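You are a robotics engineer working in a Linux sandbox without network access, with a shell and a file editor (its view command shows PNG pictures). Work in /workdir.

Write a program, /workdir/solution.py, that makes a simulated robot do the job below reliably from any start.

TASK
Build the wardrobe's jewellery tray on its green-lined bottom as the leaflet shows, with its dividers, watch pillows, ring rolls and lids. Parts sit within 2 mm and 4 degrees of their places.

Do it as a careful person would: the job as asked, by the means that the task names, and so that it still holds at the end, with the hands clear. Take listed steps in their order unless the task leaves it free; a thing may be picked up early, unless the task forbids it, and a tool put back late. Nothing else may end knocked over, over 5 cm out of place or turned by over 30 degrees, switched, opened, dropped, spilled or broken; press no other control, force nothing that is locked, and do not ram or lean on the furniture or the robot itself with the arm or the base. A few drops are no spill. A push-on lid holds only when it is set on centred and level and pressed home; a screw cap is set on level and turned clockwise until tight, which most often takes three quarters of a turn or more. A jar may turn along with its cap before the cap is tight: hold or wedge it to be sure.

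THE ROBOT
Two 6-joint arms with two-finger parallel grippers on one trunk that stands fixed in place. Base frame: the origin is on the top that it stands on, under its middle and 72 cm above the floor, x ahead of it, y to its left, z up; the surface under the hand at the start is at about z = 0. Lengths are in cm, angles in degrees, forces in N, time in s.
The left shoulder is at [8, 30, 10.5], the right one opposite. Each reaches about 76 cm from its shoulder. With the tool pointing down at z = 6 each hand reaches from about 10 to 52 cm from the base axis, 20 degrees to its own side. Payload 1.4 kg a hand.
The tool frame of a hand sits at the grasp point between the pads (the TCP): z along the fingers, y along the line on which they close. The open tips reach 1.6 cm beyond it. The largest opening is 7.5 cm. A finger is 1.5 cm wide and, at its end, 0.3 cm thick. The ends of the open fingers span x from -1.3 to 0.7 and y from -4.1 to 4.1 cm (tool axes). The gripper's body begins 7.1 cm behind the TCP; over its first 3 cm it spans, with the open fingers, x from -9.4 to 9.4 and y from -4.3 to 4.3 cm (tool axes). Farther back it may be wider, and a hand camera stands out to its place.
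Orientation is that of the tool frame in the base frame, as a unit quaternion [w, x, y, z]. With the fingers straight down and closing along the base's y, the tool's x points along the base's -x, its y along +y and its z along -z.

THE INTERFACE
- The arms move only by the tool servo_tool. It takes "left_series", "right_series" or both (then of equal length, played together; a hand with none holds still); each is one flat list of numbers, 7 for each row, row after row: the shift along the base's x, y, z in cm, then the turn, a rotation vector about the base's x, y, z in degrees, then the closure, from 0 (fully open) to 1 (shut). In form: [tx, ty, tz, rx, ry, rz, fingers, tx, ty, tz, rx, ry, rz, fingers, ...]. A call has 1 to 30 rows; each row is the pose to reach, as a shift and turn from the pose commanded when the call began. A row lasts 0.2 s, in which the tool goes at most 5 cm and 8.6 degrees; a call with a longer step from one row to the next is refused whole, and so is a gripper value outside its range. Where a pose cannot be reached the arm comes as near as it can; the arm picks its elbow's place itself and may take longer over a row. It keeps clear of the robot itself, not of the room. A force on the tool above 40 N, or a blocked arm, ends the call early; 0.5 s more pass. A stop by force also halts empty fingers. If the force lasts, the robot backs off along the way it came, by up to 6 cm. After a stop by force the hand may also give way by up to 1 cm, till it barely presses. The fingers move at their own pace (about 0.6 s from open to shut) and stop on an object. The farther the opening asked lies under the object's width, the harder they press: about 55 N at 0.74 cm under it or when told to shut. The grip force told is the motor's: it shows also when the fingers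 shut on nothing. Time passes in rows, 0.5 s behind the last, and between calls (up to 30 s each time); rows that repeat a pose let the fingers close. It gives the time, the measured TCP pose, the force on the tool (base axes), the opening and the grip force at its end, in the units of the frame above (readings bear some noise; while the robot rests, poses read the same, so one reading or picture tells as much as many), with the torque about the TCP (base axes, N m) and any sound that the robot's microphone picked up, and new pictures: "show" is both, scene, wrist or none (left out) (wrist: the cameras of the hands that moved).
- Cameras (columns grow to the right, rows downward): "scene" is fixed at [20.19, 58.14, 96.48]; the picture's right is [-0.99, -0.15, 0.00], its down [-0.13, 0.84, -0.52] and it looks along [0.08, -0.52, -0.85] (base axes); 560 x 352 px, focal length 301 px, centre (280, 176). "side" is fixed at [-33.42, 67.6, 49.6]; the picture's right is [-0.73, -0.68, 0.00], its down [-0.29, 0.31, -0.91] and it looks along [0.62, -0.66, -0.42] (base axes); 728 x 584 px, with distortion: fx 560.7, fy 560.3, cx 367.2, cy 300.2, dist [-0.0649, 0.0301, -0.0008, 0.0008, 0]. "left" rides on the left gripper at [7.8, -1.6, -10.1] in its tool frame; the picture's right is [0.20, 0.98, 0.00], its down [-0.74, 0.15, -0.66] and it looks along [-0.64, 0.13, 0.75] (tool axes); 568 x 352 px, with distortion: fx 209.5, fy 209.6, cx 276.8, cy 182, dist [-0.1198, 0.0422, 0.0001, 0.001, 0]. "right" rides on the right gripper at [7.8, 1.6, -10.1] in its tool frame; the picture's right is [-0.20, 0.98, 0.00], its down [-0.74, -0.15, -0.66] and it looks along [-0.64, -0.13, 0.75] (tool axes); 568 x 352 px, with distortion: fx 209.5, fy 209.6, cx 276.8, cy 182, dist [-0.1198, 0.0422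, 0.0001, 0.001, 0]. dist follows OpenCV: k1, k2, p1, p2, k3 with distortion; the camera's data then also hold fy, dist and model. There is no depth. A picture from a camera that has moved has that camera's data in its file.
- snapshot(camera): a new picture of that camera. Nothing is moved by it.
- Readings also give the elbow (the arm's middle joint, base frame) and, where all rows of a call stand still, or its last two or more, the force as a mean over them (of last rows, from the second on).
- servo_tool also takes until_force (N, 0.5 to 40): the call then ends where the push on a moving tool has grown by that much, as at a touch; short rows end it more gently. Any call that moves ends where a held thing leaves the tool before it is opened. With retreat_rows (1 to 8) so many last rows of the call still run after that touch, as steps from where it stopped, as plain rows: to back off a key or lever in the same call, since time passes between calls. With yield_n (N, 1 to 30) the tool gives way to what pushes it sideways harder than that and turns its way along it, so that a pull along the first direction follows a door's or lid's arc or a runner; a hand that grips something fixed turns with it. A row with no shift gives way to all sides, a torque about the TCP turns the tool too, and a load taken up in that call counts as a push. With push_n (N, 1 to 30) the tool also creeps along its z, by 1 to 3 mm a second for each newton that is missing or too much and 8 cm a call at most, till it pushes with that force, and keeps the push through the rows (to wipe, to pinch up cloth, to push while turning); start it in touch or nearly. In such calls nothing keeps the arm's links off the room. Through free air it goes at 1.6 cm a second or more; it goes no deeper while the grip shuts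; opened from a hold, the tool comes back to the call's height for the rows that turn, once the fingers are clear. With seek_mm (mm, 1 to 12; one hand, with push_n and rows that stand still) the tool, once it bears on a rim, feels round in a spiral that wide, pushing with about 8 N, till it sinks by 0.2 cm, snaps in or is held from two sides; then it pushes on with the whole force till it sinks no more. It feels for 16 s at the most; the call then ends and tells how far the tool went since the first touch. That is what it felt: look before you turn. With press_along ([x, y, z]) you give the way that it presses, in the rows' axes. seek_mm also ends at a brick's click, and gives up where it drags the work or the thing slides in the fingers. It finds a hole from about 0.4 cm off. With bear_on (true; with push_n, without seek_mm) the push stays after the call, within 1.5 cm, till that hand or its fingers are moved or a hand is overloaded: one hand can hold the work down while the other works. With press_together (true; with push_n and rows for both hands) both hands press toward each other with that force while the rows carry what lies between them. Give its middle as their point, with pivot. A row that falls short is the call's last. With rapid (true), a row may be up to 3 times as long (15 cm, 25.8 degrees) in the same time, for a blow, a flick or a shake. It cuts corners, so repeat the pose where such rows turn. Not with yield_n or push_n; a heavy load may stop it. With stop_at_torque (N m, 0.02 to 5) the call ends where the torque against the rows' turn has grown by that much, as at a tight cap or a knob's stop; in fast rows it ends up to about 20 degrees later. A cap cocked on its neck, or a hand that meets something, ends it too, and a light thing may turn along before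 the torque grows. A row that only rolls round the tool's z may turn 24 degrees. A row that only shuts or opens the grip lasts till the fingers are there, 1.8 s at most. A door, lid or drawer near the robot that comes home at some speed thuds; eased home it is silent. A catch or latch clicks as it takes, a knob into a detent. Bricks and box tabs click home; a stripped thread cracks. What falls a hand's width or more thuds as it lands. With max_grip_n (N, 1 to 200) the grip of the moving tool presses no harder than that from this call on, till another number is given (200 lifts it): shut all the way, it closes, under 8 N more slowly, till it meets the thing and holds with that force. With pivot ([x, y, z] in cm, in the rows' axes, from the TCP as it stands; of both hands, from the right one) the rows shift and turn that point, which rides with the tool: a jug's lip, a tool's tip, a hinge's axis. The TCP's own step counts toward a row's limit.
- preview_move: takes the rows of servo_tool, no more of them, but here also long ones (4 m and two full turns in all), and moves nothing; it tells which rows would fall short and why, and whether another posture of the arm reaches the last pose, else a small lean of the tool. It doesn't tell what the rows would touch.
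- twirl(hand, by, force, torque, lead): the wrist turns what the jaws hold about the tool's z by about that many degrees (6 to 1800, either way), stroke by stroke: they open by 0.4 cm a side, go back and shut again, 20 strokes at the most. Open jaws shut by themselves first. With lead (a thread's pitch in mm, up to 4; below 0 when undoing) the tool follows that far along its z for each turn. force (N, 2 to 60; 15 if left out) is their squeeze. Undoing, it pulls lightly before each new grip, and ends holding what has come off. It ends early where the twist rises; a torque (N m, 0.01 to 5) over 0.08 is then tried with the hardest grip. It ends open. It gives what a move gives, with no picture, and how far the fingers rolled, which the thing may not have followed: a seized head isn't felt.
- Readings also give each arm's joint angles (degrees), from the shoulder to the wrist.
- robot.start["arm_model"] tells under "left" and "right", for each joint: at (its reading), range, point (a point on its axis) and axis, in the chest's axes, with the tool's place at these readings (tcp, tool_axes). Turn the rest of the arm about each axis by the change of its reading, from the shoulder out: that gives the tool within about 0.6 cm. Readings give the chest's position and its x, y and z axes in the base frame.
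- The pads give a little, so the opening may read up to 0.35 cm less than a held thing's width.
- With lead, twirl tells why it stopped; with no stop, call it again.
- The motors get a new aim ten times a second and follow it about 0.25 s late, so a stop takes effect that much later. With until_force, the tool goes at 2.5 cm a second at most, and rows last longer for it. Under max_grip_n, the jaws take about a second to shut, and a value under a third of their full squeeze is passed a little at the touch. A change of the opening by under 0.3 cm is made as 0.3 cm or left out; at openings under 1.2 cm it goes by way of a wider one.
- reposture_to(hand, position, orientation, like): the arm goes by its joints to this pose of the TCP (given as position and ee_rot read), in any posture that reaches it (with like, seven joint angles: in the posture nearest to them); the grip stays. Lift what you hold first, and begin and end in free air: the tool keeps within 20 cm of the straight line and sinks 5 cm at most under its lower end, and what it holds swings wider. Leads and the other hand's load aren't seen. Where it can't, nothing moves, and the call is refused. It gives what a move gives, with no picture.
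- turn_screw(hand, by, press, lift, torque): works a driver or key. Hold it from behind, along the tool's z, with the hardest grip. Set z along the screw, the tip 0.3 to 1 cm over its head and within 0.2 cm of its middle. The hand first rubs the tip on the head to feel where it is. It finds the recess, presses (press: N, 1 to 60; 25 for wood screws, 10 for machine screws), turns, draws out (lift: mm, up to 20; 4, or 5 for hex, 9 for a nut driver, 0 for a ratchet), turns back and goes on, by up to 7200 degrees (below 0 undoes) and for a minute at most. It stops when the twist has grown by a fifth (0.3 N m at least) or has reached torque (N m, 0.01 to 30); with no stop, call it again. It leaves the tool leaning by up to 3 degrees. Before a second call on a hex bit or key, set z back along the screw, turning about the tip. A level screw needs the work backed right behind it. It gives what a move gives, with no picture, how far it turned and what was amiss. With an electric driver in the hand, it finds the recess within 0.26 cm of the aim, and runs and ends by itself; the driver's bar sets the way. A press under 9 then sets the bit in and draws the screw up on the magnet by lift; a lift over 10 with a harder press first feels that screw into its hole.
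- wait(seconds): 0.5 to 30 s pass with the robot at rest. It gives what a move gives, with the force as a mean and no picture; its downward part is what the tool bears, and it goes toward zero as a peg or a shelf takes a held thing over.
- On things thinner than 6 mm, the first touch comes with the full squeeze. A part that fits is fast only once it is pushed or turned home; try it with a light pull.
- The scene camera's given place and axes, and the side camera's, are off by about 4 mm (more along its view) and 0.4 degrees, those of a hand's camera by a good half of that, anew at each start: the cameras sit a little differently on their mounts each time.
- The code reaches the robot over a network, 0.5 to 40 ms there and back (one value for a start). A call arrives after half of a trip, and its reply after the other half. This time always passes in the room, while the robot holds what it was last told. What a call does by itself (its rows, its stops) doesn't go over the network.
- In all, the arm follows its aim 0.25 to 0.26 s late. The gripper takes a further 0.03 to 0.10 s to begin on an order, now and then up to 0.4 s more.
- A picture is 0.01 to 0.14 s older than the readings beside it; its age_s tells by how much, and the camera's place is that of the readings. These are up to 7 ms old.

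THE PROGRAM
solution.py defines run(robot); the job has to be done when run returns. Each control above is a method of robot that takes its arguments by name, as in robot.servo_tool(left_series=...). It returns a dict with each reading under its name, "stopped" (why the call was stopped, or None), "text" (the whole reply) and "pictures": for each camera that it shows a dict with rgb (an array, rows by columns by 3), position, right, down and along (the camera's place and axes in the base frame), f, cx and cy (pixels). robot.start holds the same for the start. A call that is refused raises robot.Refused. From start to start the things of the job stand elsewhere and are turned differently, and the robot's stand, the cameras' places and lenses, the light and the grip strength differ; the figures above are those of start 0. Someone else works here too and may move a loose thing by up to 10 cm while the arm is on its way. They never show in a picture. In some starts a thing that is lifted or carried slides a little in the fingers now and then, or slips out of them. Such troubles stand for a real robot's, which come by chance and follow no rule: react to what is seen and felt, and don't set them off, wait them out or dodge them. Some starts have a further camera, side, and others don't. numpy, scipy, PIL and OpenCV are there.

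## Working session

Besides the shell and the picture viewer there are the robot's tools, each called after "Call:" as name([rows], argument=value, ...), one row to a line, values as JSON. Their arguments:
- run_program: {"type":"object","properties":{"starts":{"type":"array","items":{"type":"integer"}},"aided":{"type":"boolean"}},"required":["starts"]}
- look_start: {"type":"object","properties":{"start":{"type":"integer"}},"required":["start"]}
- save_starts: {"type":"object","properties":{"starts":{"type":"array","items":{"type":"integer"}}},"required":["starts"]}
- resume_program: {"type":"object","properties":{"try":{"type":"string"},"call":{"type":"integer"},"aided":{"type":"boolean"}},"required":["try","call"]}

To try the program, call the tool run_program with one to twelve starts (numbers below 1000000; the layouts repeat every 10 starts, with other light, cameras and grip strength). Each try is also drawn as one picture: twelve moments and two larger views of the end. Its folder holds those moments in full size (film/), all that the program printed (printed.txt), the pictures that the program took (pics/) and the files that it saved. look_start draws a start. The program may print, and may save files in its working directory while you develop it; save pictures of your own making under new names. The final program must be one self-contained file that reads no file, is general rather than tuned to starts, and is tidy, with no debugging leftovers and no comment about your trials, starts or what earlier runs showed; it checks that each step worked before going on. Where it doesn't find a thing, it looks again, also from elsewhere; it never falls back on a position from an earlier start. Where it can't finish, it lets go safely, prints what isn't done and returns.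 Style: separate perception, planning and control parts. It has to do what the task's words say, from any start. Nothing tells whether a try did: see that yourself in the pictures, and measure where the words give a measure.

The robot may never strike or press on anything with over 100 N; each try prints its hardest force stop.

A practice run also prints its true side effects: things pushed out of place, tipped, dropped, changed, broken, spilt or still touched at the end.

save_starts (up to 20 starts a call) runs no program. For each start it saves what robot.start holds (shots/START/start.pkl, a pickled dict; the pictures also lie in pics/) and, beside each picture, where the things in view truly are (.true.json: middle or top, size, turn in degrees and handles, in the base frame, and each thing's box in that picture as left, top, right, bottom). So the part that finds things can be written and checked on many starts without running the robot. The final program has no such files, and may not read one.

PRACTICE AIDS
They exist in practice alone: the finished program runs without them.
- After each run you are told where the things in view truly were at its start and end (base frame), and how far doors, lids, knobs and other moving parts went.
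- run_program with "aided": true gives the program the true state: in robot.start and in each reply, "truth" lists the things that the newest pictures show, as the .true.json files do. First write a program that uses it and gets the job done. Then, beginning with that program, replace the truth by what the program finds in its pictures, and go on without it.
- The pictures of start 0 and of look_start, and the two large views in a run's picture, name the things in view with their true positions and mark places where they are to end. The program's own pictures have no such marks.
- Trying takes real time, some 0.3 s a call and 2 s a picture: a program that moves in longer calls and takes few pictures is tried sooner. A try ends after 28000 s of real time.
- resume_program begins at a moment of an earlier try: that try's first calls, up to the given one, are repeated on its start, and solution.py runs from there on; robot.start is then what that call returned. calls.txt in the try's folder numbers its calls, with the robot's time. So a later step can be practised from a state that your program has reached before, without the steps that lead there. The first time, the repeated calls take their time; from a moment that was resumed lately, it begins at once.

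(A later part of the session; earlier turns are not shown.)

```bash
cd /workdir && cat src/40_finder.py
```

```text
# ======================================================================================
# Perception: finding things anywhere on the table
# ======================================================================================

CELL = .5
CELLS = np.dstack(np.mgrid[-20:90:CELL, -95:95:CELL])

# What each material may be taken for, as pine is for cream where the light falls on it.
LOOKS = np.eye(UNKNOWN + 1, dtype=np.float32)
LOOKS[[BRASS, CREAM], PINE] = LOOKS[PINE, BRASS] = 1

# The leaflet's dark pictures, then the blank paper between them: x, z and width of each.
LEAFLET_PRINT = ((-15.5, 17, 5), (-10.3, 3.6, 7), (10, 3.2, 9))
LEAFLET_BLANK = ((0, 3.2, 7), (18, 3.2, 4), (-18.3, 3.2, 3), (15.3, 10, 8))


def cell_values(chart, points):
    index = np.rint((points[..., :2] - CELLS[0, 0]) / CELL).astype(int)
    return chart[tuple(np.moveaxis(np.clip(index, 0, np.array(chart.shape) - 1), -1, 0))]


def blend(views, images, z):
    """Sums an image of each view over the cells at a height; close, steep views count most."""
    points, total = np.dstack([CELLS, np.full(CELLS.shape[:2], z)]), 0
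    for view, image in zip(views, images):
        rays = view.pose[:3, 3] - points
        weight = view.shows(points) * view.focal[0] * rays[..., Z] / (rays ** 2).sum(2)
        total = total + np.maximum(weight, 0)[..., None] * sample(image, view.project(points)[0])
    return total


def find_table(views):
    """The cells within the table's outline, and those where its cool, bare top shows."""
    images = [np.dstack([view.materials[..., TABLE] * (view.warmth < .06),
                         1 - view.materials[..., UNKNOWN]]) for view in views]
    cool, seen = cv2.split(blend(views, images, 0))
    bare = ndimage.binary_opening(cool > .6 * seen + .1, iterations=3)
    bare = ndimage.binary_propagation(bare & (np.abs(CELLS - (25, 0)) < (30, 45)).all(2), mask=bare)
    corners = cv2.boxPoints(cv2.minAreaRect(np.argwhere(bare)[:, ::-1].astype(np.int32)))
    outline = cv2.fillConvexPoly(np.zeros(bare.shape, np.uint8), corners.astype(np.int32), 1)
    return outline > 0, bare


def find_leaflet(views, table):
    """The pose in which the leaflet's print best matches the views, or None."""
    images = []
    for view in views:
        seen = 1 - view.materials[..., UNKNOWN]
        dark = view.materials[..., WALNUT:CREAM].sum(2)
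        images.append(np.dstack([view.materials[..., GREEN], dark,
                                 (seen - dark) * (view.warmth > .05), seen]))
    poses, score = None, 1
    for colour, (x, z, width) in zip((0, 1, 1, 2, 2, 2, 2), LEAFLET_PRINT + LEAFLET_BLANK):
        total = blend(views, images, z)
        odds = (total[..., colour] + .1) / (total[..., 3] + .5)
        patch = grid(x + width * np.linspace(-.45, .45, 6), z * .837 - 11.75 + np.arange(-1, 2), [z])
        if poses is None:
            anchors = CELLS[::2, ::2][(odds > .3)[::2, ::2]]
            turns = turn(Z, np.arange(0, 360, 4)) @ pose(-patch.mean(0) * (1, 1, 0))
            poses = np.array([shift(*anchor) @ turns for anchor in anchors]).reshape(-1, 4, 4)
            score = 1. * cell_values(table, poses[:, :3, 3])
        score *= cell_values(odds, apply_each(poses, patch)).mean(1) ** .3
        poses, score = poses[score > .3], score[score > .3]
    return poses[score.argmax()] if len(poses) else None


@cache
def probes(kind, count=200):
    """Rows of point, normal times area, and material, spread evenly over a thing's faces."""
    shape, rows = SHAPES[kind], []
    faces = shape.size.prod() / shape.size
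    for axis, sign in itertools.product(range(3), (-1, 1)):
        number = int(count / 2 * (.85 * faces[axis] / faces.sum() + .05))
        shares = np.full((number, 3), .5)
        shares[:, np.arange(3) != axis] = \
            np.c_[np.arange(number) / number + .5 / number, np.arange(number) * .618034 + .3] % 1
        normal = sign * np.eye(3)[axis]
        eye = shape.middle + 3e3 * normal
        rays = shape.low + shares * shape.size - eye
        depth, thing, material, _ = cast(eye, rays, alone(shape, np.eye(4)))
        rows.append(np.c_[eye + depth[:, None] * rays,
                          np.tile(faces[axis] / number * normal, (number, 1)), material][thing == 0])
    return np.random.default_rng(0).permutation(np.vstack(rows))


class Witness:
    """What one view shows that the known things do not account for; the view's pose may be off
    by some slack, in pixels."""
    STRIDE = 2

    def __init__(self, view, table, bodies, slack):
        self.view, self.eye, uv = view, view.pose[:3, 3], view.pixels(self.STRIDE)
        self.width, self.rays = uv.shape[1], view.rays(uv)
        odds = sample(view.materials, uv)
        seen = odds @ LOOKS
        seen[..., CREAM] += (1 - odds.sum(2)) * (sample(view.warmth[..., None], uv)[..., 0] > .12)
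        nearby = ndimage.maximum_filter(seen, (1 + slack, 1 + slack, 1))
        self.seen, self.nearby = (a.reshape(len(self.rays), -1) for a in (seen, nearby))
        self.depth = self.eye[Z] / np.maximum(-self.rays[:, Z], .01)
        on_table = cell_values(table, self.eye + self.depth[:, None] * self.rays)
        self.expected = np.where(on_table, TABLE, UNKNOWN)
        self.depth[~view.clear[tuple(uv.reshape(-1, 2).astype(int).T[::-1])]] = 0
        self.owner = np.full(len(self.rays), None)
        self.include(bodies)

    def include(self, bodies):
        """Takes further things as known. Then reckons for each pixel what speaks for each material
        being there, what speaks against it, and whether the pixel can tell."""
        for body in bodies:
            depth, _, material, _ = cast(self.eye, self.rays, alone(body.shape, body.pose))
            front = (material >= 0) & (depth < self.depth)
            self.depth[front], self.expected[front] = depth[front], material[front]
            self.owner[front] = body
        explained = np.take_along_axis(self.seen, self.expected[:, None], 1)
        pro = (.7 * self.seen + .3 * self.nearby) * (1 - .7 * explained)
        contra = (1 - self.nearby) * (.3 + 2.7 * explained)
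        tells = (self.expected[:, None] != np.arange(UNKNOWN + 1)) \
            & (self.expected[:, None] != UNKNOWN)
        self.gains = np.stack([pro * tells, contra * tells, tells], -1).astype(np.float32)

    def gain(self, points, materials):
        """The gains at points, less where the view is coarse and none where they are hidden."""
        uv, depth = self.view.project(points)
        u, v = np.moveaxis((np.clip(uv, 0, self.view.size - 2) / self.STRIDE + .25).astype(int), -1, 0)
        pixel = v * self.width + u
        shows = self.view.inside(uv, 2) & (depth > 2) & (depth < self.depth[pixel] + .5)
        sharpness = np.minimum(1, self.view.focal[0] / np.maximum(depth, 2) / 6)
        return self.gains[pixel, materials] * (shows * sharpness)[..., None]

    def agreement(self, body):
        """The area of a known thing that has its colour in the view, and all its area there."""
        own = self.owner == body
        area = (self.depth[own] * self.STRIDE / self.view.focal[0]) ** 2
        return np.array([area @ self.nearby[own, self.expected[own]], area.sum()])


class Search:
    """Seeks the pose in which one more thing of a kind explains the most of some views."""

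    def __init__(self, kind, witnesses, rng):
        self.kind, self.shape, self.witnesses, self.rng = kind, SHAPES[kind], witnesses, rng

    def gains(self, poses, which=slice(None)):
        """For each pose the areas in all views that speak for it, against it, and that can tell."""
        rows, total = probes(self.kind)[which].astype(np.float32), np.zeros((len(poses), 3))
        points = apply_each(poses.astype(np.float32), rows[:, :3])
        middles = apply_each(poses, self.shape.middle[None])[:, 0]
        for witness in self.witnesses:
            uv, depth = witness.view.project(middles)
            near = np.flatnonzero(witness.view.inside(uv, -60) & (depth > 2))
            rays = witness.eye - middles[near]
            rays = (rays[:, None] @ poses[near, :3, :3])[:, 0] / norm(rays, axis=1)[:, None]
            area = np.maximum(rays @ rows[:, 3:6].T, 0) * np.where(rows[:, 6] == BRASS, 6, 1)
            total[near] += (area[:, None] @ witness.gain(points[near], rows[:, 6].astype(int)))[:, 0]
        return total

    def scatter(self, rest, table, count=3000):
        """Poses like a given one, slid and turned to where the thing's colour is unexplained."""
        core = self.shape.solids[{BOTTOM: 1, LID: -1}.get(self.kind, 0)]
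        cells = CELLS[::2, ::2][table[::2, ::2]]
        points = np.c_[cells, np.full(len(cells), apply(rest, core.cloud)[:, Z].mean())]
        pro, contra, _ = sum(witness.gain(points, core.material) for witness in self.witnesses).T
        anchors = cells[pro > .5 * contra + .2]
        if not len(anchors):
            return []
        poses = np.tile(rest, (count, 1, 1))
        poses[:, X, 3] += core.high[X] * self.rng.uniform(-.6, .6, count)
        poses = turn(Z, self.rng.uniform(0, 360, count)) @ poses
        poses[:, :2, 3] += self.rng.choice(anchors, count)
        return poses

    def climb(self, poses, spread):
        """Improves the best poses by ever smaller random steps, keeping ever fewer of them."""
        poses = poses[np.argsort(self.gains(poses, slice(40)) @ (-1, .15, 0))[:64]]
        for scale, kept in zip(np.geomspace(1, .08, 10), (48, 32, 16, 12, 8, 6, 4, 3, 2, 1)):
            steps = scale * np.array(spread) * self.rng.normal(size=(len(poses), 9 + 60 // kept, 6))
            steps[:, 0] = 0
            tried = (poses @ pose(self.shape.middle))[:, None].repeat(steps.shape[1], 1)
            turns = Rotation.from_rotvec(steps[..., 3:].reshape(-1, 3), degrees=True).as_matrix()
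            tried[..., :3, :3] = turns.reshape(len(poses), -1, 3, 3) @ tried[..., :3, :3]
            tried[..., :3, 3] += steps[..., :3]
            tried = tried @ pose(-self.shape.middle)
            gain = self.gains(tried.reshape(-1, 4, 4), slice(90 if kept > 10 else None))
            gain = gain.reshape(len(poses), -1, 3) @ (1, -min(1, .25 / scale), 0)
            poses = tried[np.arange(len(poses)), gain.argmax(1)][np.argsort(-gain.max(1))[:kept]]
        pro, contra, most = self.gains(poses)[0]
        if self.kind == LID and self.gains(poses, probes(LID)[:, 6] == BRASS)[0] @ (1, 0, -.25) < 0:
            pro = 0
        return Match(pro - contra, most, poses[0])


# A pose, the area that it explains in all views, and the most that it could.
Match = namedtuple('Match', 'gain most pose')


def rests(kind):
    """The poses in which a thing may rest over the origin."""
    size = SHAPES[kind].size
    on_side = shift(z=size[Y] / 2) @ turn(X, 90) @ shift(z=-size[Z] / 2)
    if kind in (*BOARDS, ROLL, PILLOW):
        return [np.eye(4), on_side]
    return [shift(z=.2 * (kind == BOTTOM))]


def ways_round(shape):
    """The four half turns, or none, that leave a thing's outline as it is."""
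    about = pose(shape.middle)
    return [np.eye(4)] + [about @ turn(axis, 180) @ inv(about) for axis in (Z, X, Y)]


def like_before(body, T):
    """Of the poses that look like T, the one that is upright and heads as the body did."""
    ways = ways_round(body.shape)[:4 if body.kind in (*BOARDS, ROLL, PILLOW) else 2]
    return max((T @ way for way in ways), key=lambda W: 9 * W[Z, Z] + W[:3, X] @ body.value[:3, X])


def mark_evidence(body, T, view, others):
    """How much a view speaks for a board's grooves, notches and holes being where they are in
    pose T: they should look different from the wood beside them."""
    points, normals = apply(T, MARKS[body.kind][:, :3]), MARKS[body.kind][:, 3:] @ T[:3, :3].T
    inward = -np.sign(MARKS[body.kind][:, :1]) * T[:3, X]
    rays = view.pose[:3, 3] - points
    lines = points[:, None] + np.array([-.2, 0, .2, 1.3, 1.7])[:, None] * inward[:, None]
    uv, depth = view.project(lines)
    scene = Scene([(b.shape, b.pose) for b in others] + view.robot.things, view.robot.balls)
    free = cast(view.pose[:3, 3], -rays, scene)[0] > 1
    facing = np.clip((rays * normals).sum(1) / norm(rays, axis=1) - .2, 0, .5)
    weight = free * view.inside(uv).all(1) * (depth.min(1) > 2) * facing \
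        * np.clip(norm(uv[:, 3] - uv[:, 1], axis=1) / 1.3 - 2, 0, 8)
    colours = sample(view.rgb, uv) + 8
    beside = colours[:, 3:].mean(1, keepdims=True)
    contrast = (norm(colours[:, :3] - beside, axis=2) / norm(beside, axis=2)).max(1)
    return weight @ (np.minimum(contrast, .45) - .2)


class Finder:
    """Keeps the tracker's list of things complete and true."""

    LANDMARKS = (BOTTOM, ROLL, PILLOW, LONG_HOLDER, SHORT_HOLDER)
    IN_SLOT, AT_REST, ANYHOW = range(3)

    def __init__(self, tracker):
        self.tracker, self.rng = tracker, np.random.default_rng(0)
        self.table = self.bare_table = None

    def within(self, reach):
        """The table's cells that are no farther than this from an arm's base."""
        return self.table & np.any([norm(CELLS - hand.chain.base[:2], axis=2) < reach
                                    for hand in self.tracker.hands.values()], 0)

    def witnesses(self, views, rough=False):
        return [Witness(view, self.within(72), self.tracker.bodies,
                        14 if rough and view.camera in SIDES else 2) for view in views]

    def overlaps(self, shape, T):
        """Whether a shape in a pose would stand in the way of a known thing."""
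        core = apply(T, shape.middle + .7 * (shape.skin - shape.middle))
        return core[:, Z].min() < -.4 or any(
            body.shape.distance(apply(inv(body.pose), core)).min() < -.25
            or body.kind in PLACES and shape.distance(apply(inv(T), body.middle)) < .3
            for body in self.tracker.bodies)

    def starts(self, search, how):
        """Groups of poses from which to seek a thing, and how far to stray from them."""
        kind, length = search.kind, search.shape.size[X]
        if how == self.IN_SLOT:
            poses = [holder.pose @ shift(0, y, SLOT_FLOOR) for y in SLOTS
                     for holder in self.tracker.all(HELD_IN[kind])]
            free = [T for T in poses if not self.overlaps(search.shape, T)]
            return [np.array(free)], (.3, .3, 0, 0, 0, 1)
        slide, swing = 1 + length / 20, 3 + 100 / length
        if how == self.AT_REST:
            return [search.scatter(rest, self.within(62)) for rest in rests(kind)], \
                (slide, slide, 0, 0, 0, swing)
        tumbled = rests(kind) + [shift(z=2) @ turn(X, 160)] * (kind == LID)
        return [search.scatter(shift(z=z) @ rest, self.within(62)) for rest in tumbled
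                for z in (1, 3, 5)], (slide, slide, 1, 2 * swing, 2 * swing, swing)

    def locate(self, kind, witnesses, how):
        """The best convincing match for one more thing of a kind, or None."""
        search = Search(kind, witnesses, self.rng)
        least = 2 if how == self.IN_SLOT else .25 * search.shape.size.prod() / search.shape.size.min()
        groups, spread = self.starts(search, how)
        matches = [search.climb(poses, spread) for poses in groups if len(poses)]
        self.tried = matches
        matches = [m for m in matches if m.gain > max(least, .4 * m.most)
                   and not self.overlaps(search.shape, m.pose)]
        return max(matches, key=lambda m: m.gain * (1.1 if is_upright(m.pose) else 1), default=None)

    def find(self, views, kinds, rough=False, tumbled=False):
        """Looks for the lost things of some kinds: boards in their slots first, where they hide
        each other, and large things before small ones of their colour."""
        witnesses = self.witnesses(views, rough)
        for kind, how in 2 * [(kind, self.IN_SLOT) for kind in kinds[::-1] if kind in BOARDS] \
                + [(kind, self.AT_REST) for kind in kinds]:
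            for body in self.tracker.lost(kind):
                match, uneven = self.locate(kind, witnesses, how), .2 if kind == BOTTOM else .03
                body.tried = self.tried
                if tumbled and how == self.AT_REST and kind in PLACES:
                    other = self.locate(kind, witnesses, self.ANYHOW)
                    body.tried = body.tried + self.tried
                    if other and (not match or other.gain > 1.2 * match.gain):
                        match, uneven = other, .6
                if not match:
                    break
                doubt = 1 if rough else .4
                self.tracker.put(body, like_before(body, match.pose), (
                    doubt, doubt, uneven, 5 * uneven, 5 * uneven, doubt * (3 + 50 / body.shape.size[X])))
                for witness in witnesses:
                    witness.include([body])

    def turn_right(self, body, views):
        """Turns a board's model to the way round that its marks have shown so far. Tells whether
        that is another way than before."""
        ways, others = ways_round(body.shape), [b for b in self.tracker.bodies if b is not body]
        body.evidence += [sum(mark_evidence(body, body.pose @ way, view, others) for view in views)
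                          for way in ways]
        best = body.evidence[:2 if body.kind == SHORT_WALL or is_upright(body.pose) else 4].argmax()
        body.value, body.evidence = body.value @ ways[best], body.evidence[np.arange(4) ^ best]
        return best > 0

    def glance(self, views):
        """Finds the table and the leaflet on it."""
        self.table, self.bare_table = find_table(views)
        if (T := find_leaflet(views, self.table)) is not None:
            self.tracker.put(next(b for b in self.tracker.stock if b.kind == LEAFLET), T, np.zeros(6))

    def first_look(self, views):
        """Finds some landmarks roughly, sets the cameras right by them, and does so again."""
        for rough in (True, False):
            for body in self.tracker.bodies:
                if body.kind != LEAFLET:
                    self.tracker.lose(body)
            self.glance(views)
            self.find(views, self.LANDMARKS, rough)
            self.tracker.review(views)

    def drop_absent(self, views):
        """Loses the things whose colours do not show where they should."""
        self.tracker.review(views)
        witnesses = self.witnesses(views)
        for body in self.tracker.bodies:
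            agreeing, area = sum(witness.agreement(body) for witness in witnesses)
            body.agreement = agreeing, area
            if body.kind != LEAFLET and not isinstance(body.parent, Hand) \
                    and agreeing < (.5 if body.parent else .8) * area - 2:
                self.tracker.lose(body)

    def take_stock(self, views, tumbled=False):
        """Looks for all things that are lost."""
        lost = [body for body in self.tracker.lost(*BOARDS)]
        self.find(views, self.LANDMARKS + (LID,) + BOARDS, tumbled=tumbled)
        self.tracker.review(views)
        for body in lost:
            if body.known:
                self.turn_right(body, views)
```

```bash
cd /workdir && cat src/50_planner.py src/55_route.py
```

```text
# ======================================================================================
# Planning: clear postures and paths
# ======================================================================================

LIMIT_MARGIN = 2.5      # degrees kept from the joint limits
CRUISING_HEIGHT = 8     # above all things that may have come to lie on the table unseen


class Planner:
    """Finds postures and paths that are clear, on the tracker's picture of the room."""

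    def __init__(self, tracker):
        self.tracker, self.rng = tracker, np.random.default_rng(0)

    def distance(self, points, skip=()):
        """How far points are from the nearest thing that no hand holds."""
        least = np.full(points.shape[:-1], 99.)
        low, high = points.reshape(-1, 3).min(0), points.reshape(-1, 3).max(0)
        for body in self.tracker.bodies:
            if body not in skip and not isinstance(body.parent, Hand):
                middle = body.middle
                if norm(middle - middle.clip(low, high)) < norm(body.shape.size) / 2 + 9:
                    least = np.minimum(least, body.shape.distance(apply(inv(body.pose), points)))
        return least

    def balls(self, side, q, opening, load=None):
        """Centres and radii of all that moves with an arm; load is the points of a held part."""
        hand = self.tracker.hands[side]
        points = finger_points(opening) if load is None else np.vstack([finger_points(opening), load])
        return np.concatenate([hand.balls_at(q), apply_each(hand.pose_at(q), points)], -2), \
            np.r_[BALL_RADII, np.zeros(len(points))]

    def load_of(self, side):
        body = self.tracker.held_by(side)
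        return apply(body.value, body.shape.skin) if body else None

    def partner_of(self, side):
        """The balls of the other arm, as it stands."""
        other = self.tracker.hands[other_side(side)]
        return np.c_[self.balls(other.side, other.joints, other.opening, self.load_of(other.side))]

    def gaps(self, side, q, opening, load=None, skip=(), partner=np.zeros((0, 4))):
        """For each posture: how far the arm is from things, how far its fingers and load are,
        how high all that is over the table, and how far it is from the rest of the robot."""
        centres, radii = self.balls(side, q, opening, load)
        stand, hand, arm = (LINK_BALLS[:, 0] < 2).sum(), (LINK_BALLS[:, 0] < 6).sum(), len(BALL_RADII)
        room = self.distance(centres[:, stand:], skip) - radii[stand:]
        own = norm(centres[:, hand:, None] - centres[:, None, :stand], axis=3) \
            - radii[hand:, None] - radii[:stand]
        fixed = np.vstack([MAST_BALLS, partner])
        others = (cdist(centres.reshape(-1, 3), fixed[:, :3]) - fixed[:, 3]).min(1)
        others = others.reshape(len(q), -1) - radii
        return np.c_[room[:, :arm - stand].min(1), room[:, arm - stand:].min(1),
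                     (centres[..., Z] - radii)[:, stand:].min(1),
                     np.minimum(own.min((1, 2)), others.min(1))]

    def present_gaps(self, side, q):
        return self.gaps(side, q, self.tracker.hands[side].opening, self.load_of(side), (),
                         self.partner_of(side))

    def reach(self, side, poses):
        """The joint readings for tool poses, and their margins from the limits."""
        hand = self.tracker.hands[side]
        q = hand.readings_for(np.asarray(poses))
        return q, hand.chain.margin(q)

    def first_reached(self, side, poses):
        """The first of some tool poses that an arm reaches, or else the last."""
        return poses[np.r_[self.reach(side, poses[:-1])[1] > LIMIT_MARGIN, True].argmax()]

    def highest(self, side, T, heights):
        """The tool pose raised by the first of these heights that the arm reaches."""
        return self.first_reached(side, [shift(z=height) @ T for height in (*heights, 0)])

    def ranked(self, side, poses, costs, least=LIMIT_MARGIN + .5):
        """Of candidates with some tool poses each: (cost, index, postures) of those that the arm
        reaches, the most comfortable first."""
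        if not len(poses):
            return []
        q, margin = self.reach(side, poses)
        margin = margin.min(1)
        costs = costs + 8 / np.maximum(margin, 1) + np.abs(q[:, 0, 4] - 90) / 60
        return [(costs[i], i, q[i]) for i in np.argsort(costs) if margin[i] > least]

    def path(self, side, goal):
        """Postures from the present one to the goal: the shortest clear way of many tried."""
        hand = self.tracker.hands[side]
        start, ways = hand.joints, [np.array([hand.joints, goal])]
        for wildness in np.linspace(.1, 1, 260):
            shares = np.sort(self.rng.uniform(-.1, 1.1, self.rng.integers(1, 4)).clip(0, 1))
            stops = start + np.outer(shares, goal - start)
            stops += self.rng.uniform(0, 1) * (RAISED - stops) * (0, 1, 1, 1, 1, 0)
            stops += wildness * self.rng.normal(size=stops.shape) * (12, 10, 12, 12, 6, 35)
            if hand.chain.margin(stops).min() > LIMIT_MARGIN:
                ways.append(np.vstack([start, stops, goal]))
        ends = self.present_gaps(side, ways[0])

        def lack(q, gone):
            """The greatest share by which a way misses the gaps wanted, which grow from its ends."""
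            from_ends = np.minimum(ends[0] + gone / 12, ends[1] + (gone[-1] - gone) / 12) - .2
            wanted = np.minimum((3, 3, CRUISING_HEIGHT, 3), from_ends)
            return ((wanted - self.present_gaps(side, q)) / np.maximum(wanted, .5)).max()

        best, least = None, .7
        for way in sorted(ways, key=lambda w: norm(np.diff(w.T).T * (1, 1, 1, .6, .6, .4), axis=1).sum()):
            q = np.vstack([np.linspace(a, b, 2 + int(np.abs(b - a).max() / 2))[1:]
                           for a, b in zip(way, way[1:])])
            gone = np.cumsum(np.abs(np.diff(np.vstack([start, q]), axis=0)).max(1))[:, None]
            few = slice((len(q) - 1) % 4, None, 4)
            if lack(q[few], gone[few]) < least and (missing := lack(q, gone)) < least:
                best, least = q, missing
            if least <= .05:
                break
        if best is None:
            raise Trouble(f'there is no clear way for the {side} arm')
        return best

    def rest(self, side):
        """A posture in which an arm is out of the other's way."""
        outward = -1 if side == 'left' else 1
        q = np.array([RAISED + (outward * azimuth, 0, 0, 0, 0, 0) for azimuth in (60, 75, 45, 90)])
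        return q[np.argmax(np.minimum(self.gaps(side, q, FULL_OPENING).min(1), 5))]

    def viewpoint(self, side, target, radius, lowest, unlike=()):
        """A posture, with the fingers above a height, from which a hand's camera sees the
        surroundings of a point closely and steeply, and not from where it has before."""
        hand, lens = self.tracker.hands[side], self.tracker.lenses[side]
        azimuth = np.degrees(np.arctan2(*(target - hand.chain.base)[1::-1]))
        q = self.rng.uniform((-45 - azimuth, -45, 40, 55, 30, -112),
                             (45 - azimuth, 50, 135, 84, 150, 112), (5000, 6))
        tools = hand.pose_at(q)
        fine = (tools[:, Z, 3] > lowest) & (hand.chain.margin(q) > LIMIT_MARGIN)
        q, cameras = q[fine], tools[fine] @ self.tracker.cameras[side].value
        points = target + radius * grid(*[np.linspace(-1, 1, 4)] * 2, (0,))
        rays = cameras[:, None, :3, 3] - points
        merit = (lens.shows(apply_each(inv(cameras), points)) * rays[..., Z] ** 2
                 / norm(rays, axis=2) ** 3).mean(1)
        for place in unlike:
            merit *= np.minimum(1, norm(cameras[:, :3, 3] - place, axis=1) / 20)
        q = q[np.argsort(-merit / (1 + np.abs(q - hand.joints).sum(1) / 2000))[:60]]
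        return q[np.argmax(np.minimum(self.present_gaps(side, q).min(1), 4))]


# ======================================================================================
# Planning: how a part gets to its place
# ======================================================================================

# A way to hold a part: the tool's pose in the part's frame, the part's width there, the
# opening on the way in, how far back the tips clear the part, its use and how unwelcome it is.
Grasp = namedtuple('Grasp', 'pose width opening depth use cost')
FIT, STAND, PASS = 'fit', 'stand', 'pass'       # the most that can be done with a part so held

# What to do next with a held part: FIT it in a seat, STAND it at a pose on the table, or PASS
# it at a pose in the air to the other hand, which takes it with a grasp.
Step = namedtuple('Step', 'action pose grasp', defaults=[None])

# Where a board is held to be fitted: so that the hand's camera sees the end that goes in first.
FITTING_OFFSETS = {LONG_WALL: (6.4, 8.5), SHORT_WALL: (1.6, 4), LONG_DIVIDER: (6.2, 8.5),
                   SHORT_DIVIDER: (1.3, 0, 5.6)}

# How far above its place a part first meets the tray, and how far above it is let go.
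ENTRY = {LONG_WALL: 1, SHORT_WALL: 4.5, LONG_DIVIDER: 4.5, SHORT_DIVIDER: 4.5,
         ROLL: 3.6, PILLOW: 4.5, LID: 1.3}
RELEASE = {ROLL: 2.2, PILLOW: 1.9}


def face_grasps(kind, face, width, bite, use, offsets, yaws=(0, 180), leans=(0,)):
    """Grasps whose tips reach so far past a face, which is a pose with its z outward. The
    offsets along the face come with their costs."""
    grasps, hand = [], LINK_BALLS[LINK_BALLS[:, 0] == 6]
    opening = min(width + (2 if kind in RELEASE else 2.4), FULL_OPENING)
    for yaw, (offset, cost), lean, tilt in itertools.product(
            yaws, offsets, leans, (0, -10, 10, -20, 20, -30, 30, -40)):
        T = face @ turn(Z, yaw) @ shift(offset, 0, -bite) @ turn(X, lean) \
            @ shift(z=FINGERTIP * (bite > 1)) @ turn(Y, tilt) @ shift(z=FINGERTIP * (bite <= 1)) \
            @ turn(X, 180)
        if (SHAPES[kind].distance(apply(T, hand[:, 1:4])) > hand[:, 4] + .4).all():
            grasps.append(Grasp(T, width, opening, bite + .9, use,
                                cost + abs(tilt) / 12 + abs(lean) / 3 + .3 * (yaw % 90 > 0)))
    return grasps


@cache
def top_grasps(kind, use):
    """Grasps from above, to fit a part or to stand it elsewhere."""
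    length, width, height = SHAPES[kind].size
    top, leans = shift(z=height), (0,) if use == FIT else (0, -8, 8, -16, 16)
    if kind == LID:
        return face_grasps(kind, top, 1.2, 1.4, use, [(0, 0)], range(0, 360, 30), leans)
    if kind in RELEASE:
        return face_grasps(kind, top, width, 1.7 if kind == ROLL else 1.95, use, [(0, 0)], leans=leans)
    offsets = [(x, .8 * i) for i, x in enumerate(FITTING_OFFSETS[kind])] if use == FIT else \
        [(x, abs(x) / 6) for x in (0, 1.5, -1.5, 6.2, -6.2, 10.5, -10.5) if abs(x) < length / 2 - 2]
    return face_grasps(kind, top, width, 2.05, use, offsets, leans=leans)


@cache
def tumbled_grasps(kind):
    """Grasps on a part that lies on its side or on its top."""
    length, width, height = SHAPES[kind].size
    offsets = [(x, abs(abs(x) - 4.5) / 6) for x in (0, 2, -2, 4.5, -4.5, 8, -8) if abs(x) < length / 2 - 1]
    grasps = face_grasps(kind, turn(X, 180), width, .95 if kind == LID else 2, PASS, offsets)
    for angle in (90, -90) * (kind != LID):
        side = shift(z=height / 2) @ turn(X, angle) @ shift(z=width / 2)
        grasps += face_grasps(kind, side, height, min(width - .12, 1.9), PASS, offsets)
    return grasps


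def squared(grasp):
    """A grasp as it is once the pads have turned the part square to themselves."""
    closing = grasp.pose[:3, Y]
    axis = np.eye(3)[np.abs(closing).argmax()] * np.sign(closing[np.abs(closing).argmax()])
    return grasp._replace(pose=nudge(grasp.pose, np.r_[0, 0, 0, np.degrees(np.cross(closing, axis))]))


def visits(T, grasp):
    """The tool's poses in taking a part from poses T: on it, drawn back, and lifting it."""
    tool = T @ grasp.pose
    return np.stack([tool, tool @ shift(z=-grasp.depth), shift(z=2.2) @ tool], -3)


class Route:
    """Plans how parts of one kind get to some places in the tray."""

    def __init__(self, planner, bare_table, kind, places, least=LIMIT_MARGIN + .5):
        self.planner, self.tracker, self.bare_table = planner, planner.tracker, bare_table
        self.kind, self.shape, self.least = kind, SHAPES[kind], least
        self.seats = [place @ way for place in places
                      for way in [np.eye(4), HALF_TURN][:1 if kind in (LONG_WALL, SHORT_WALL) else 2]]

    def fittings(self, side, grasps):
        """Yields (grasp, seat) for the grasps with which an arm can fill a place, each costed for
        that too, the best first."""
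        heights, done = (RELEASE.get(self.kind, 0), ENTRY[self.kind] + 1.3), set()
        parts = np.array([[self.tracker.tray.pose @ shift(z=h) @ seat for h in heights]
                          for seat in self.seats])
        tools = np.concatenate([parts @ grasp.pose for grasp in grasps])
        costs = np.repeat([grasp.cost for grasp in grasps], len(parts))
        for cost, i, q in self.planner.ranked(side, tools, costs, self.least):
            grasp, seat = divmod(i, len(parts))
            if grasp not in done and (self.planner.gaps(side, q, grasps[grasp].width + .8)
                                      > (.8, -.4 if self.kind in RELEASE else .1, 0, 1)).all():
                done.add(grasp)
                yield grasps[grasp]._replace(cost=cost), self.seats[seat]

    def is_open(self):
        """Whether an arm reaches one of the places."""
        return any(next(self.fittings(side, top_grasps(self.kind, FIT)), None) for side in SIDES)

    @cached_property
    def fitting(self):
        return {side: [grasp for grasp, _ in self.fittings(side, top_grasps(self.kind, FIT))]
                for side in SIDES}

    def picks(self, side, body, T, grasps, room=.3):
        """Yields the grasps, with their costs, by which an arm can take a part from pose T."""
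        grasps = [grasp for grasp in grasps if (T @ grasp.pose)[Z, Z] < -.5]
        tools = np.array([visits(T, grasp) for grasp in grasps])
        for cost, i, q in self.planner.ranked(side, tools, np.array([grasp.cost for grasp in grasps])):
            if (self.planner.gaps(side, q, grasps[i].opening, skip=(body,)) > (.8, room, -.6, 1)).all():
                yield grasps[i]._replace(cost=cost)

    def pick(self, bodies, whim=0):
        """The best (side, part, grasp) to start with, or None. A whim varies the choice."""
        def options(grasps_of, room):
            found = [(grasp.cost + whim * self.planner.rng.random(), side, body, grasp)
                     for body in bodies for side in SIDES for grasp in
                     itertools.islice(self.picks(side, body, body.pose, grasps_of(side, body), room), 5)]
            return [option[1:] for option in sorted(found, key=lambda option: option[0])]

        def any_grasps(_, body):
            grasps = top_grasps(self.kind, STAND) + tumbled_grasps(self.kind)
            in_slot = self.kind in BOARDS and body.pose[Z, 3] > .5
            return [g for g in grasps if not in_slot or abs(g.pose[Z, Y]) < .1 or g.use == PASS]

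        for room in (.3, -.1):
            for option in options(lambda side, _: self.fitting[side], room):
                return option
            for side, body, grasp in options(any_grasps, room):
                if self.next_step(side, body, squared(grasp)):
                    return side, body, grasp
        return None

    def next_step(self, side, body, grasp, passes=2):
        """What brings a part that is held with a grasp nearer to its place, or None."""
        if grasp.use == FIT:
            for _, seat in self.fittings(side, [grasp]):
                return Step(FIT, seat)
        if grasp.use != PASS and (spot := self.spot(side, body, grasp)) is not None:
            return Step(STAND, spot)
        taker = other_side(side)
        for grasps in (self.fitting[taker], top_grasps(self.kind, STAND)) if passes else ():
            for offer, taken in itertools.islice(self.hand_overs(side, body, grasp, grasps), 3):
                if self.next_step(taker, body, taken, passes - 1):
                    return Step(PASS, offer, taken)
        return None

    def free_spots(self, body):
        """Poses on the bare table that are clear of other things, and how clear each is."""
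        x, y, yaw = np.random.default_rng(0).uniform((4, -60, -180), (58, 60, 180), (6000, 3)).T
        spots = turn(Z, yaw)
        spots[:, :2, 3] = np.c_[x, y]
        outline = apply_each(spots, self.shape.skin[self.shape.skin[:, Z] < .01])
        on_table = cell_values(self.bare_table, outline).all(1)
        room = self.planner.distance(outline[on_table] + (0, 0, .4), (body,)).min(1)
        return spots[on_table][room > 1.5], room[room > 1.5]

    def spot(self, side, body, grasp, anywhere=False):
        """Where an arm can stand a part so that it can be taken again to be fitted, or None."""
        spots, room = self.free_spots(body)
        costs = np.full(len(spots), 0. if anywhere else np.inf)
        for taker in SIDES:
            for other in self.fitting[taker][:24]:
                margin = self.planner.reach(taker, shift(z=3) @ spots @ other.pose)[1]
                costs = np.minimum(costs, np.where(margin > 6, other.cost + 12 / margin.clip(1), np.inf))
        spots, costs = spots[np.isfinite(costs)], (costs + 6 / np.minimum(room, 6))[np.isfinite(costs)]
        for _, i, q in self.planner.ranked(side, visits(spots, grasp), costs)[:40]:
            if (self.planner.gaps(side, q, grasp.opening, skip=(body,)) > (1.2, .8, -.6, 1.5)).all() and (
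                    anywhere or any(next(self.picks(taker, body, spots[i], self.fitting[taker], .8), None)
                                    for taker in SIDES)):
                return spots[i]
        return None

    def hand_overs(self, side, body, grasp, grasps):
        """Yields (pose, grasp) for where an arm can offer a part, and how the other can take it."""
        taker, planner = other_side(side), self.planner
        grasps = [g for g in grasps if abs(g.pose[Z, Y]) < .1 and (
            self.kind == LID or abs(g.pose[X, 3] - grasp.pose[X, 3]) > min(5.5, self.shape.size[X] / 4))]
        offers = np.array([flat(x, y, z, yaw) @ turn(X, roll) @ turn(Y, pitch)
                           for x, y, z, yaw, roll, pitch in np.random.default_rng(0).uniform(
                               (18, -14, 11, -180, -100, -20), (40, 14, 24, 180, 100, 20), (3000, 6))])

        def both_ends(T):
            return np.stack([T, T @ shift(z=-5)], -3)

        given = planner.ranked(side, both_ends(offers @ grasp.pose), 0, 8)[:150] if grasps else []
        options = [(cost + more, i, q, k, q2) for cost, i, q in given for more, k, q2 in planner.ranked(
            taker, both_ends(offers[i] @ np.array([g.pose for g in grasps])),
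            np.array([g.cost for g in grasps]), 8)[:8]]
        done = set()
        for _, i, q, k, q2 in sorted(options, key=lambda option: option[0])[:400]:
            giver = np.vstack([np.c_[planner.balls(side, posture, grasp.opening)] for posture in q])
            arm = apply(inv(offers[i]), self.tracker.hands[taker].balls_at(q2[0]))
            if k not in done and (self.shape.distance(arm) - BALL_RADII).min() > .4 \
                    and planner.gaps(taker, q2, grasps[k].opening, None, (body,), giver).min() > 1.5 \
                    and planner.gaps(side, q, grasp.opening, apply(inv(grasp.pose), self.shape.skin),
                                     (body,)).min() > 3:
                done.add(k)
                yield offers[i], grasps[k]


def plan_pull(planner, table, jobs):
    """How to pull the tray by a fitted wall until the places of some (kind, place) are all well
    within reach: (side, wall, grasp, the shift of the tray), or None."""
    tracker, tray = planner.tracker, planner.tracker.tray
    home, parts = tray.value, [body for body in tracker.bodies if tray in (body, body.parent)]
    for step in sorted(grid(np.arange(-16, 9, 1.5), np.arange(-15, 16, 1.5), (0,)), key=norm)[1:]:
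        swept = apply(home, tray.shape.skin) + np.linspace(.2, 1, 5)[:, None, None] * step
        if planner.distance(swept, parts).min() < .8 or not cell_values(table, swept).all():
            continue
        tray.value = pose(step) @ home
        blocked = next((i for i, (kind, place) in enumerate(jobs)
                        if not Route(planner, None, kind, [place], 9).is_open()), None)
        tray.value = home
        if blocked is not None:
            jobs = [jobs[blocked]] + jobs[:blocked] + jobs[blocked + 1:]
            continue
        options = []
        for wall, side in itertools.product(parts, SIDES):
            grasps = top_grasps(wall.kind, STAND) if wall.kind in (LONG_WALL, SHORT_WALL) else []
            grasps = [g._replace(cost=g.cost + norm(np.cross((wall.pose @ g.pose - home)[:3, 3], step)[Z])
                                 / norm(step)) for g in grasps if abs(g.pose[Z, Y]) < .1
                      and planner.reach(side, pose(1.2 * step) @ wall.pose @ g.pose)[1] > 5]
            picks = Route(planner, None, wall.kind, []).picks(side, wall, wall.pose, grasps)
            options += [(side, wall, grasp, step) for grasp in itertools.islice(picks, 1)]
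        if options:
            return min(options, key=lambda option: option[2].cost)
    return None
```

```bash
cd /workdir && cat src/60_arm.py src/70_job.py
```

```text
# ======================================================================================
# Control: one arm
# ======================================================================================

ROW_SHIFT, ROW_TURN = 4.3, 7.5      # the longest step from one row to the next

# Shaking the joints by this much from row to row frees them from their friction.
SHAKE = np.array([.6, 1.4, -1.4, .9, .8, .8])


def row_lengths(poses, start):
    """How far poses are from a start, in longest rows."""
    turns = Rotation.from_matrix(poses[:, :3, :3] @ start[:3, :3].T).magnitude()
    return np.maximum(norm(poses[:, :3, 3] - start[:3, 3], axis=1) / ROW_SHIFT,
                      np.degrees(turns) / ROW_TURN)


class Arm:
    """Moves a tool to where it truly has to be, and looks through its camera."""

    def __init__(self, robot, planner, side):
        self.robot, self.planner, self.side = robot, planner, side
        self.tracker, self.hand = planner.tracker, planner.tracker.hands[side]
        self.commanded, self.opening = read_pose(robot.start, side), self.hand.opening

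    def posture(self):
        """The posture last commanded."""
        return self.hand.chain.inverse(self.commanded)

    def play(self, postures, loaded=False, **options):
        """Runs through postures, a row for each or more where it takes that."""
        poses, last = [], self.commanded
        for T in self.hand.chain.forward(postures):
            count = int(row_lengths(T[None], last)[0] - 1e-3) + 1
            poses += list(between(last, T, np.linspace(0, 1, count + 1)[1:]))
            last = T
        closure = float(np.clip(1 - self.opening / FULL_OPENING, 0, 1))
        while poses:
            steps = np.array([difference(T, self.commanded) for T in poses[:30]])
            steps = steps[np.cumsum(norm(steps[:, 3:], axis=1) > 120) == 0]
            rows = np.c_[steps, np.full(len(steps), closure)].ravel().tolist()
            reply = self.robot.servo_tool(**{self.side + '_series': rows}, show='none', **options)
            self.tracker.follow(reply, loaded)
            self.commanded, poses = poses[len(steps) - 1], poses[len(steps):]
            if reply['stopped'] or 'out of reach' in reply['text']:
                self.commanded = read_pose(reply, self.side)
                raise Trouble(f'the {self.side} arm was stopped: {reply["stopped"] or "out of reach"}')

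    def postures_for(self, poses):
        q, margin = self.planner.reach(self.side, np.asarray(poses))
        if margin.min() < .3:
            raise Trouble(f'the {self.side} arm does not reach')
        return q

    def travel(self, goal):
        """Goes to a posture by a clear way."""
        way = self.planner.path(self.side, goal)
        poses, last, stops = self.hand.chain.forward(way), self.commanded, []
        while not stops or stops[-1] < len(way) - 1:
            first = stops[-1] + 1 if stops else 0
            pace = min(1, .3 + .25 * len(stops), .3 + .06 * (len(way) - first))
            within = np.cumsum(row_lengths(poses[first:], last) > pace) == 0
            stops.append(first + max(0, within.sum() - 1))
            last = poses[stops[-1]]
        self.play(way[stops])

    def travel_to(self, T):
        self.travel(self.postures_for(T))

    def lead(self, poses, shake=(1, .25), loaded=False):
        """Leads the tool through poses, a row for each, with the joints shaken loose."""
        q = self.postures_for(poses)
        swings = np.linspace(*shake, len(q)) * (-1) ** np.arange(len(q))
        limits = self.hand.chain.limits + (.2, -.2)
        self.play(np.vstack([np.clip(q + np.outer(swings, SHAKE), *limits.T), q[-1]]), loaded)

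    def aim(self):
        """The true pose that the last command stands for."""
        return self.hand.pose_at(self.posture())

    def ease_to(self, T, pace=.8, settle=9, **options):
        """Goes straight to a pose, by so many cm a row, and settles there."""
        step = difference(T, self.aim())
        count = 1 + int(max(norm(step[:3]), norm(step[3:]) / 4) / pace)
        shares = np.r_[np.linspace(0, 1, count + 1)[1:], np.ones(settle)]
        self.lead(between(self.aim(), T, shares), **options)

    def grip(self, opening, **options):
        self.opening = opening
        self.play([self.posture()] * 4, **options)

    def look(self):
        picture = self.robot.snapshot(camera=self.side)['pictures'][self.side]
        return self.tracker.observe(self.tracker.view(self.side, picture))


# ======================================================================================
# Control: the job
# ======================================================================================

GRIP_FORCE = {ROLL: 12, PILLOW: 12}
MATES = {SHORT_WALL: LONG_WALL, LONG_DIVIDER: SHORT_WALL, SHORT_DIVIDER: LONG_WALL}


class Builder:
    """Takes parts, carries them and fits them."""

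    def __init__(self, robot):
        self.robot, self.tracker = robot, Tracker(robot.start)
        self.planner = Planner(self.tracker)
        self.arms = {side: Arm(robot, self.planner, side) for side in SIDES}

    @property
    def tray(self):
        return self.planner.tray

    def park(self, side):
        arm, rest = self.arms[side], self.planner.rest(side)
        if np.abs(arm.hand.joints - rest).max() > 5:
            arm.travel(rest)

    # ---------------------------------------------------------------- taking and letting go

    def confirm(self, arm, body):
        """Makes sure that a body is where it is thought to be, in the hand's picture."""
        self.tracker.loosen(body.slot, [.4, .4, .02, .3, .3, 2.5])
        if arm.look()[body].poor:
            raise Trouble(f'the {body.kind} is not where it was')

    def take(self, arm, body, grasp):
        arm.opening = min(grasp.opening, FULL_OPENING)
        before = grasp.pose @ shift(z=-grasp.depth)
        arm.travel_to(self.planner.highest(arm.side, body.pose @ before, (5, 3.5, 2, 1)))
        self.confirm(arm, body)
        for goal, tolerance in ((before, .4), (grasp.pose, .15)):
            for _ in range(3):
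                arm.ease_to(body.pose @ goal, settle=6)
                arm.look()
                if norm(difference(body.pose @ goal, arm.hand.pose)[:2]) < tolerance:
                    break
        self.close_on(arm, body, grasp)
        arm.ease_to(self.planner.highest(arm.side, arm.aim(), (4.5, 3.5, 2.2)), settle=1)
        self.check_hold(arm, body)

    def close_on(self, arm, body, grasp):
        arm.grip(0, max_grip_n=GRIP_FORCE.get(body.kind, 200))
        if abs(arm.hand.opening - grasp.width + .15) > (.9 if body.kind in GRIP_FORCE else .35):
            raise Trouble(f'the fingers missed the {body.kind}')
        self.tracker.attach(body, arm.hand, [.1, .5, .1, 5, 1, .5 if body.kind == LID else 4])
        between_pads = apply(squared(grasp).pose, [(0, 0, 2), (-4, 0, -2), (4, 0, -2)])
        if body.kind == LID:
            between_pads = [(0, 0, 0), (0, 0, 4)]
        self.tracker.constrain(body, arm.hand, between_pads, Y, 0, .08 if body.kind in GRIP_FORCE else .015)

    def check_hold(self, arm, body, slip=.15):
        """Looks how a part lies between the fingers now."""
        self.tracker.let_slip(body, slip)
        if arm.hand.opening < .25 or arm.look()[body].poor:
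            raise Trouble(f'the {body.kind} has slipped')

    def let_go(self, arm, body, parent, spare=1.):
        arm.grip(arm.hand.opening + spare)
        self.tracker.attach(body, parent, [.1, .1, .2, 1, 1, 1])

    def withdraw(self, arm, distance):
        back = arm.aim() @ shift(z=-distance)
        arm.ease_to(back, settle=1)

    # ---------------------------------------------------------------- fitting

    def true_seat(self, body, seat):
        """A seat in the base frame, moved to where the grooves for it have come to be."""
        mates = [b for b in self.tracker.bodies if b.kind == MATES.get(body.kind) and b.place is not None]
        if mates:
            ends = apply(seat, grid(np.array([-.5, .5]) * body.shape.size[X], (0,), (ENTRY[body.kind],)))
            mates = [min(mates, key=lambda b: norm(b.place[:3, 3] - end)) for end in ends]
            a, b = (apply(m.value @ inv(m.place), end) for m, end in zip(mates, ends))
            seat = flat(*(a + b)[:2] / 2, seat[Z, 3], np.degrees(np.arctan2(*(b - a)[1::-1])))
        return self.tray.pose @ seat

    def fit_board(self, arm, body, seat):
        near = np.sign(body.value[X, X])
        half = PINS[-1, X] if body.kind == LONG_WALL else body.shape.size[X] / 2
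        entry = ENTRY[body.kind]

        def tool(depths, along=0, across=(0, 0)):
            """The tool pose at which the near and the far end are so deep in, and so far aside."""
            tilt, yaw = (np.degrees(np.arcsin(near * (a - b) / 2 / half)) for a, b in (depths, across))
            part = shift(near * (half + along), across[0], entry - depths[0]) @ turn(Z, yaw) \
                @ turn(Y, tilt) @ shift(-near * half)
            return self.true_seat(body, seat) @ part @ inv(body.value)

        def ends():
            points = apply(inv(self.true_seat(body, seat)) @ body.pose, [(near * half, 0, 0), (-near * half, 0, 0)])
            return np.c_[near * points[:, X] - (half, -half), points[:, Y], entry - points[:, Z]]

        short = 0 if body.kind == LONG_WALL else -.15
        arm.travel_to(self.planner.highest(arm.side, tool((-1.3, -2.3), short), (2, 1)))
        self.check_hold(arm, body)
        note('above', ends())
        for attempt in range(6):
            for _ in range(2 if attempt == 0 else 1):
                arm.ease_to(tool((-.5, -1.5), short))
                self.check_hold(arm, body, .01)
                note('hover', ends())
            t = np.linspace(0, 1, 24)
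            wiggle = (.06 + .04 * attempt) * np.sin(t * 4 * np.pi) * (t > .2)
            depth = np.interp(t, (0, .2, 1), (-.5, .1, .75))
            arm.lead([tool((d, d - 1.), short, (w, w)) for d, w in zip(depth, wiggle)], (.7, .4), True)
            self.check_hold(arm, body, .03)
            note('near', ends())
            if ends()[0, Z] > .25:
                break
        else:
            raise Trouble(f'the {body.kind} does not go in')
        for attempt in range(6):
            t = np.linspace(0, 1, 28)
            wiggle = (.1 + .06 * attempt) * np.sin(t * 4 * np.pi) * (t > .2)
            depth = np.interp(t, (0, .2, .35, 1), (-.4, -.4, .1, .8))
            along = np.interp(t, (0, .15, .7, 1), (short, .05, .05, 0)) * (body.kind != LONG_WALL)
            arm.lead([tool((.7, d), a, (0, w)) for d, w, a in zip(depth, wiggle, along)], (.7, .4), True)
            self.check_hold(arm, body, .05)
            note('far', ends())
            if ends()[:, Z].min() > .25:
                break
        else:
            raise Trouble(f'the {body.kind} does not go in')
        for attempt in range(4):
            depth = np.r_[np.linspace(ends()[:, Z].min(), entry + .4, 6 + int(4 * entry)), [entry + .4] * 4]
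            arm.lead([tool((d, d)) for d in depth], (.7, .5), True)
            self.check_hold(arm, body, .05)
            note('down', ends())
            if ends()[:, Z].min() > entry - .2:
                break

    def fit_block(self, arm, body, seat):
        entry, release = ENTRY[body.kind], RELEASE.get(body.kind, 0)

        def tool(height, x=0, y=0):
            return self.tray.pose @ seat @ shift(x, y, height) @ inv(body.value)

        def error():
            return difference(inv(self.tray.pose @ seat) @ body.pose, np.eye(4))

        arm.travel_to(self.planner.highest(arm.side, tool(entry + 1.3), (2, 1)))
        self.check_hold(arm, body)
        for attempt in range(6):
            for _ in range(2 if attempt == 0 else 1):
                arm.ease_to(tool(entry + .5))
                self.check_hold(arm, body, .01)
                note('hover', error())
            t = np.linspace(0, 1, 28)
            size = (.04 + .04 * attempt) * np.sin(np.pi * t)
            heights = np.interp(t, (0, .9), (entry + .5, release - .3))
            arm.lead([tool(h, s * np.sin(a), s * np.cos(a)) for h, s, a in zip(heights, size, t * 8 * np.pi)], (.7, .4), True)
            self.check_hold(arm, body, .03)
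            note('down', error())
            if error()[Z] < release + .15:
                break

    def fit(self, arm, body, place, seat):
        (self.fit_board if body.kind in BOARDS else self.fit_block)(arm, body, seat)
        arm.ease_to(arm.hand.pose, settle=3, shake=(.4, .2))
        self.let_go(arm, body, self.tray)
        body.place = seat
        if body.kind in RELEASE:
            self.tracker.put(body, seat, [.1, .1, .5, 3, 3, 2], self.tray)
        self.withdraw(arm, 3.5)
        arm.look()
        note('placed', difference(body.value, seat))

    def build(self):
        for kind, places in PLACES.items():
            while True:
                fitted = [b for b in self.tracker.bodies if b.kind == kind and b.place is not None]
                free = [p for p in places if all(norm(p[:3, 3] - b.place[:3, 3]) > .1 for b in fitted)]
                if not free:
                    break
                checkpoint(self)
                loose = [b for b in self.tracker.bodies if b.kind == kind and b.place is None]
                pick = self.planner.direct_pick(loose, free)
                side, body, grasp = pick or self.planner.relay_pick(loose, free)
                note(kind, side, bool(pick), body.middle)
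                self.park(other_side(side))
                arm = self.arms[side]
                self.take(arm, body, grasp)
                held = grasp._replace(pose=inv(body.value))
                if pick:
                    _, place, seat = next(self.planner.fittings(side, body, free, held))
                    self.fit(arm, body, place, seat)
                else:
                    spot = self.planner.spot(side, body, held, free)
                    arm.travel_to(self.planner.highest(side, spot @ held.pose, (5, 3.5, 2.2)))
                    self.check_hold(arm, body)
                    arm.ease_to(shift(z=-.2) @ spot @ inv(body.value), pace=.4, settle=5)
                    self.let_go(arm, body, None, 2)
                    self.withdraw(arm, grasp.depth)
                    arm.look()
```

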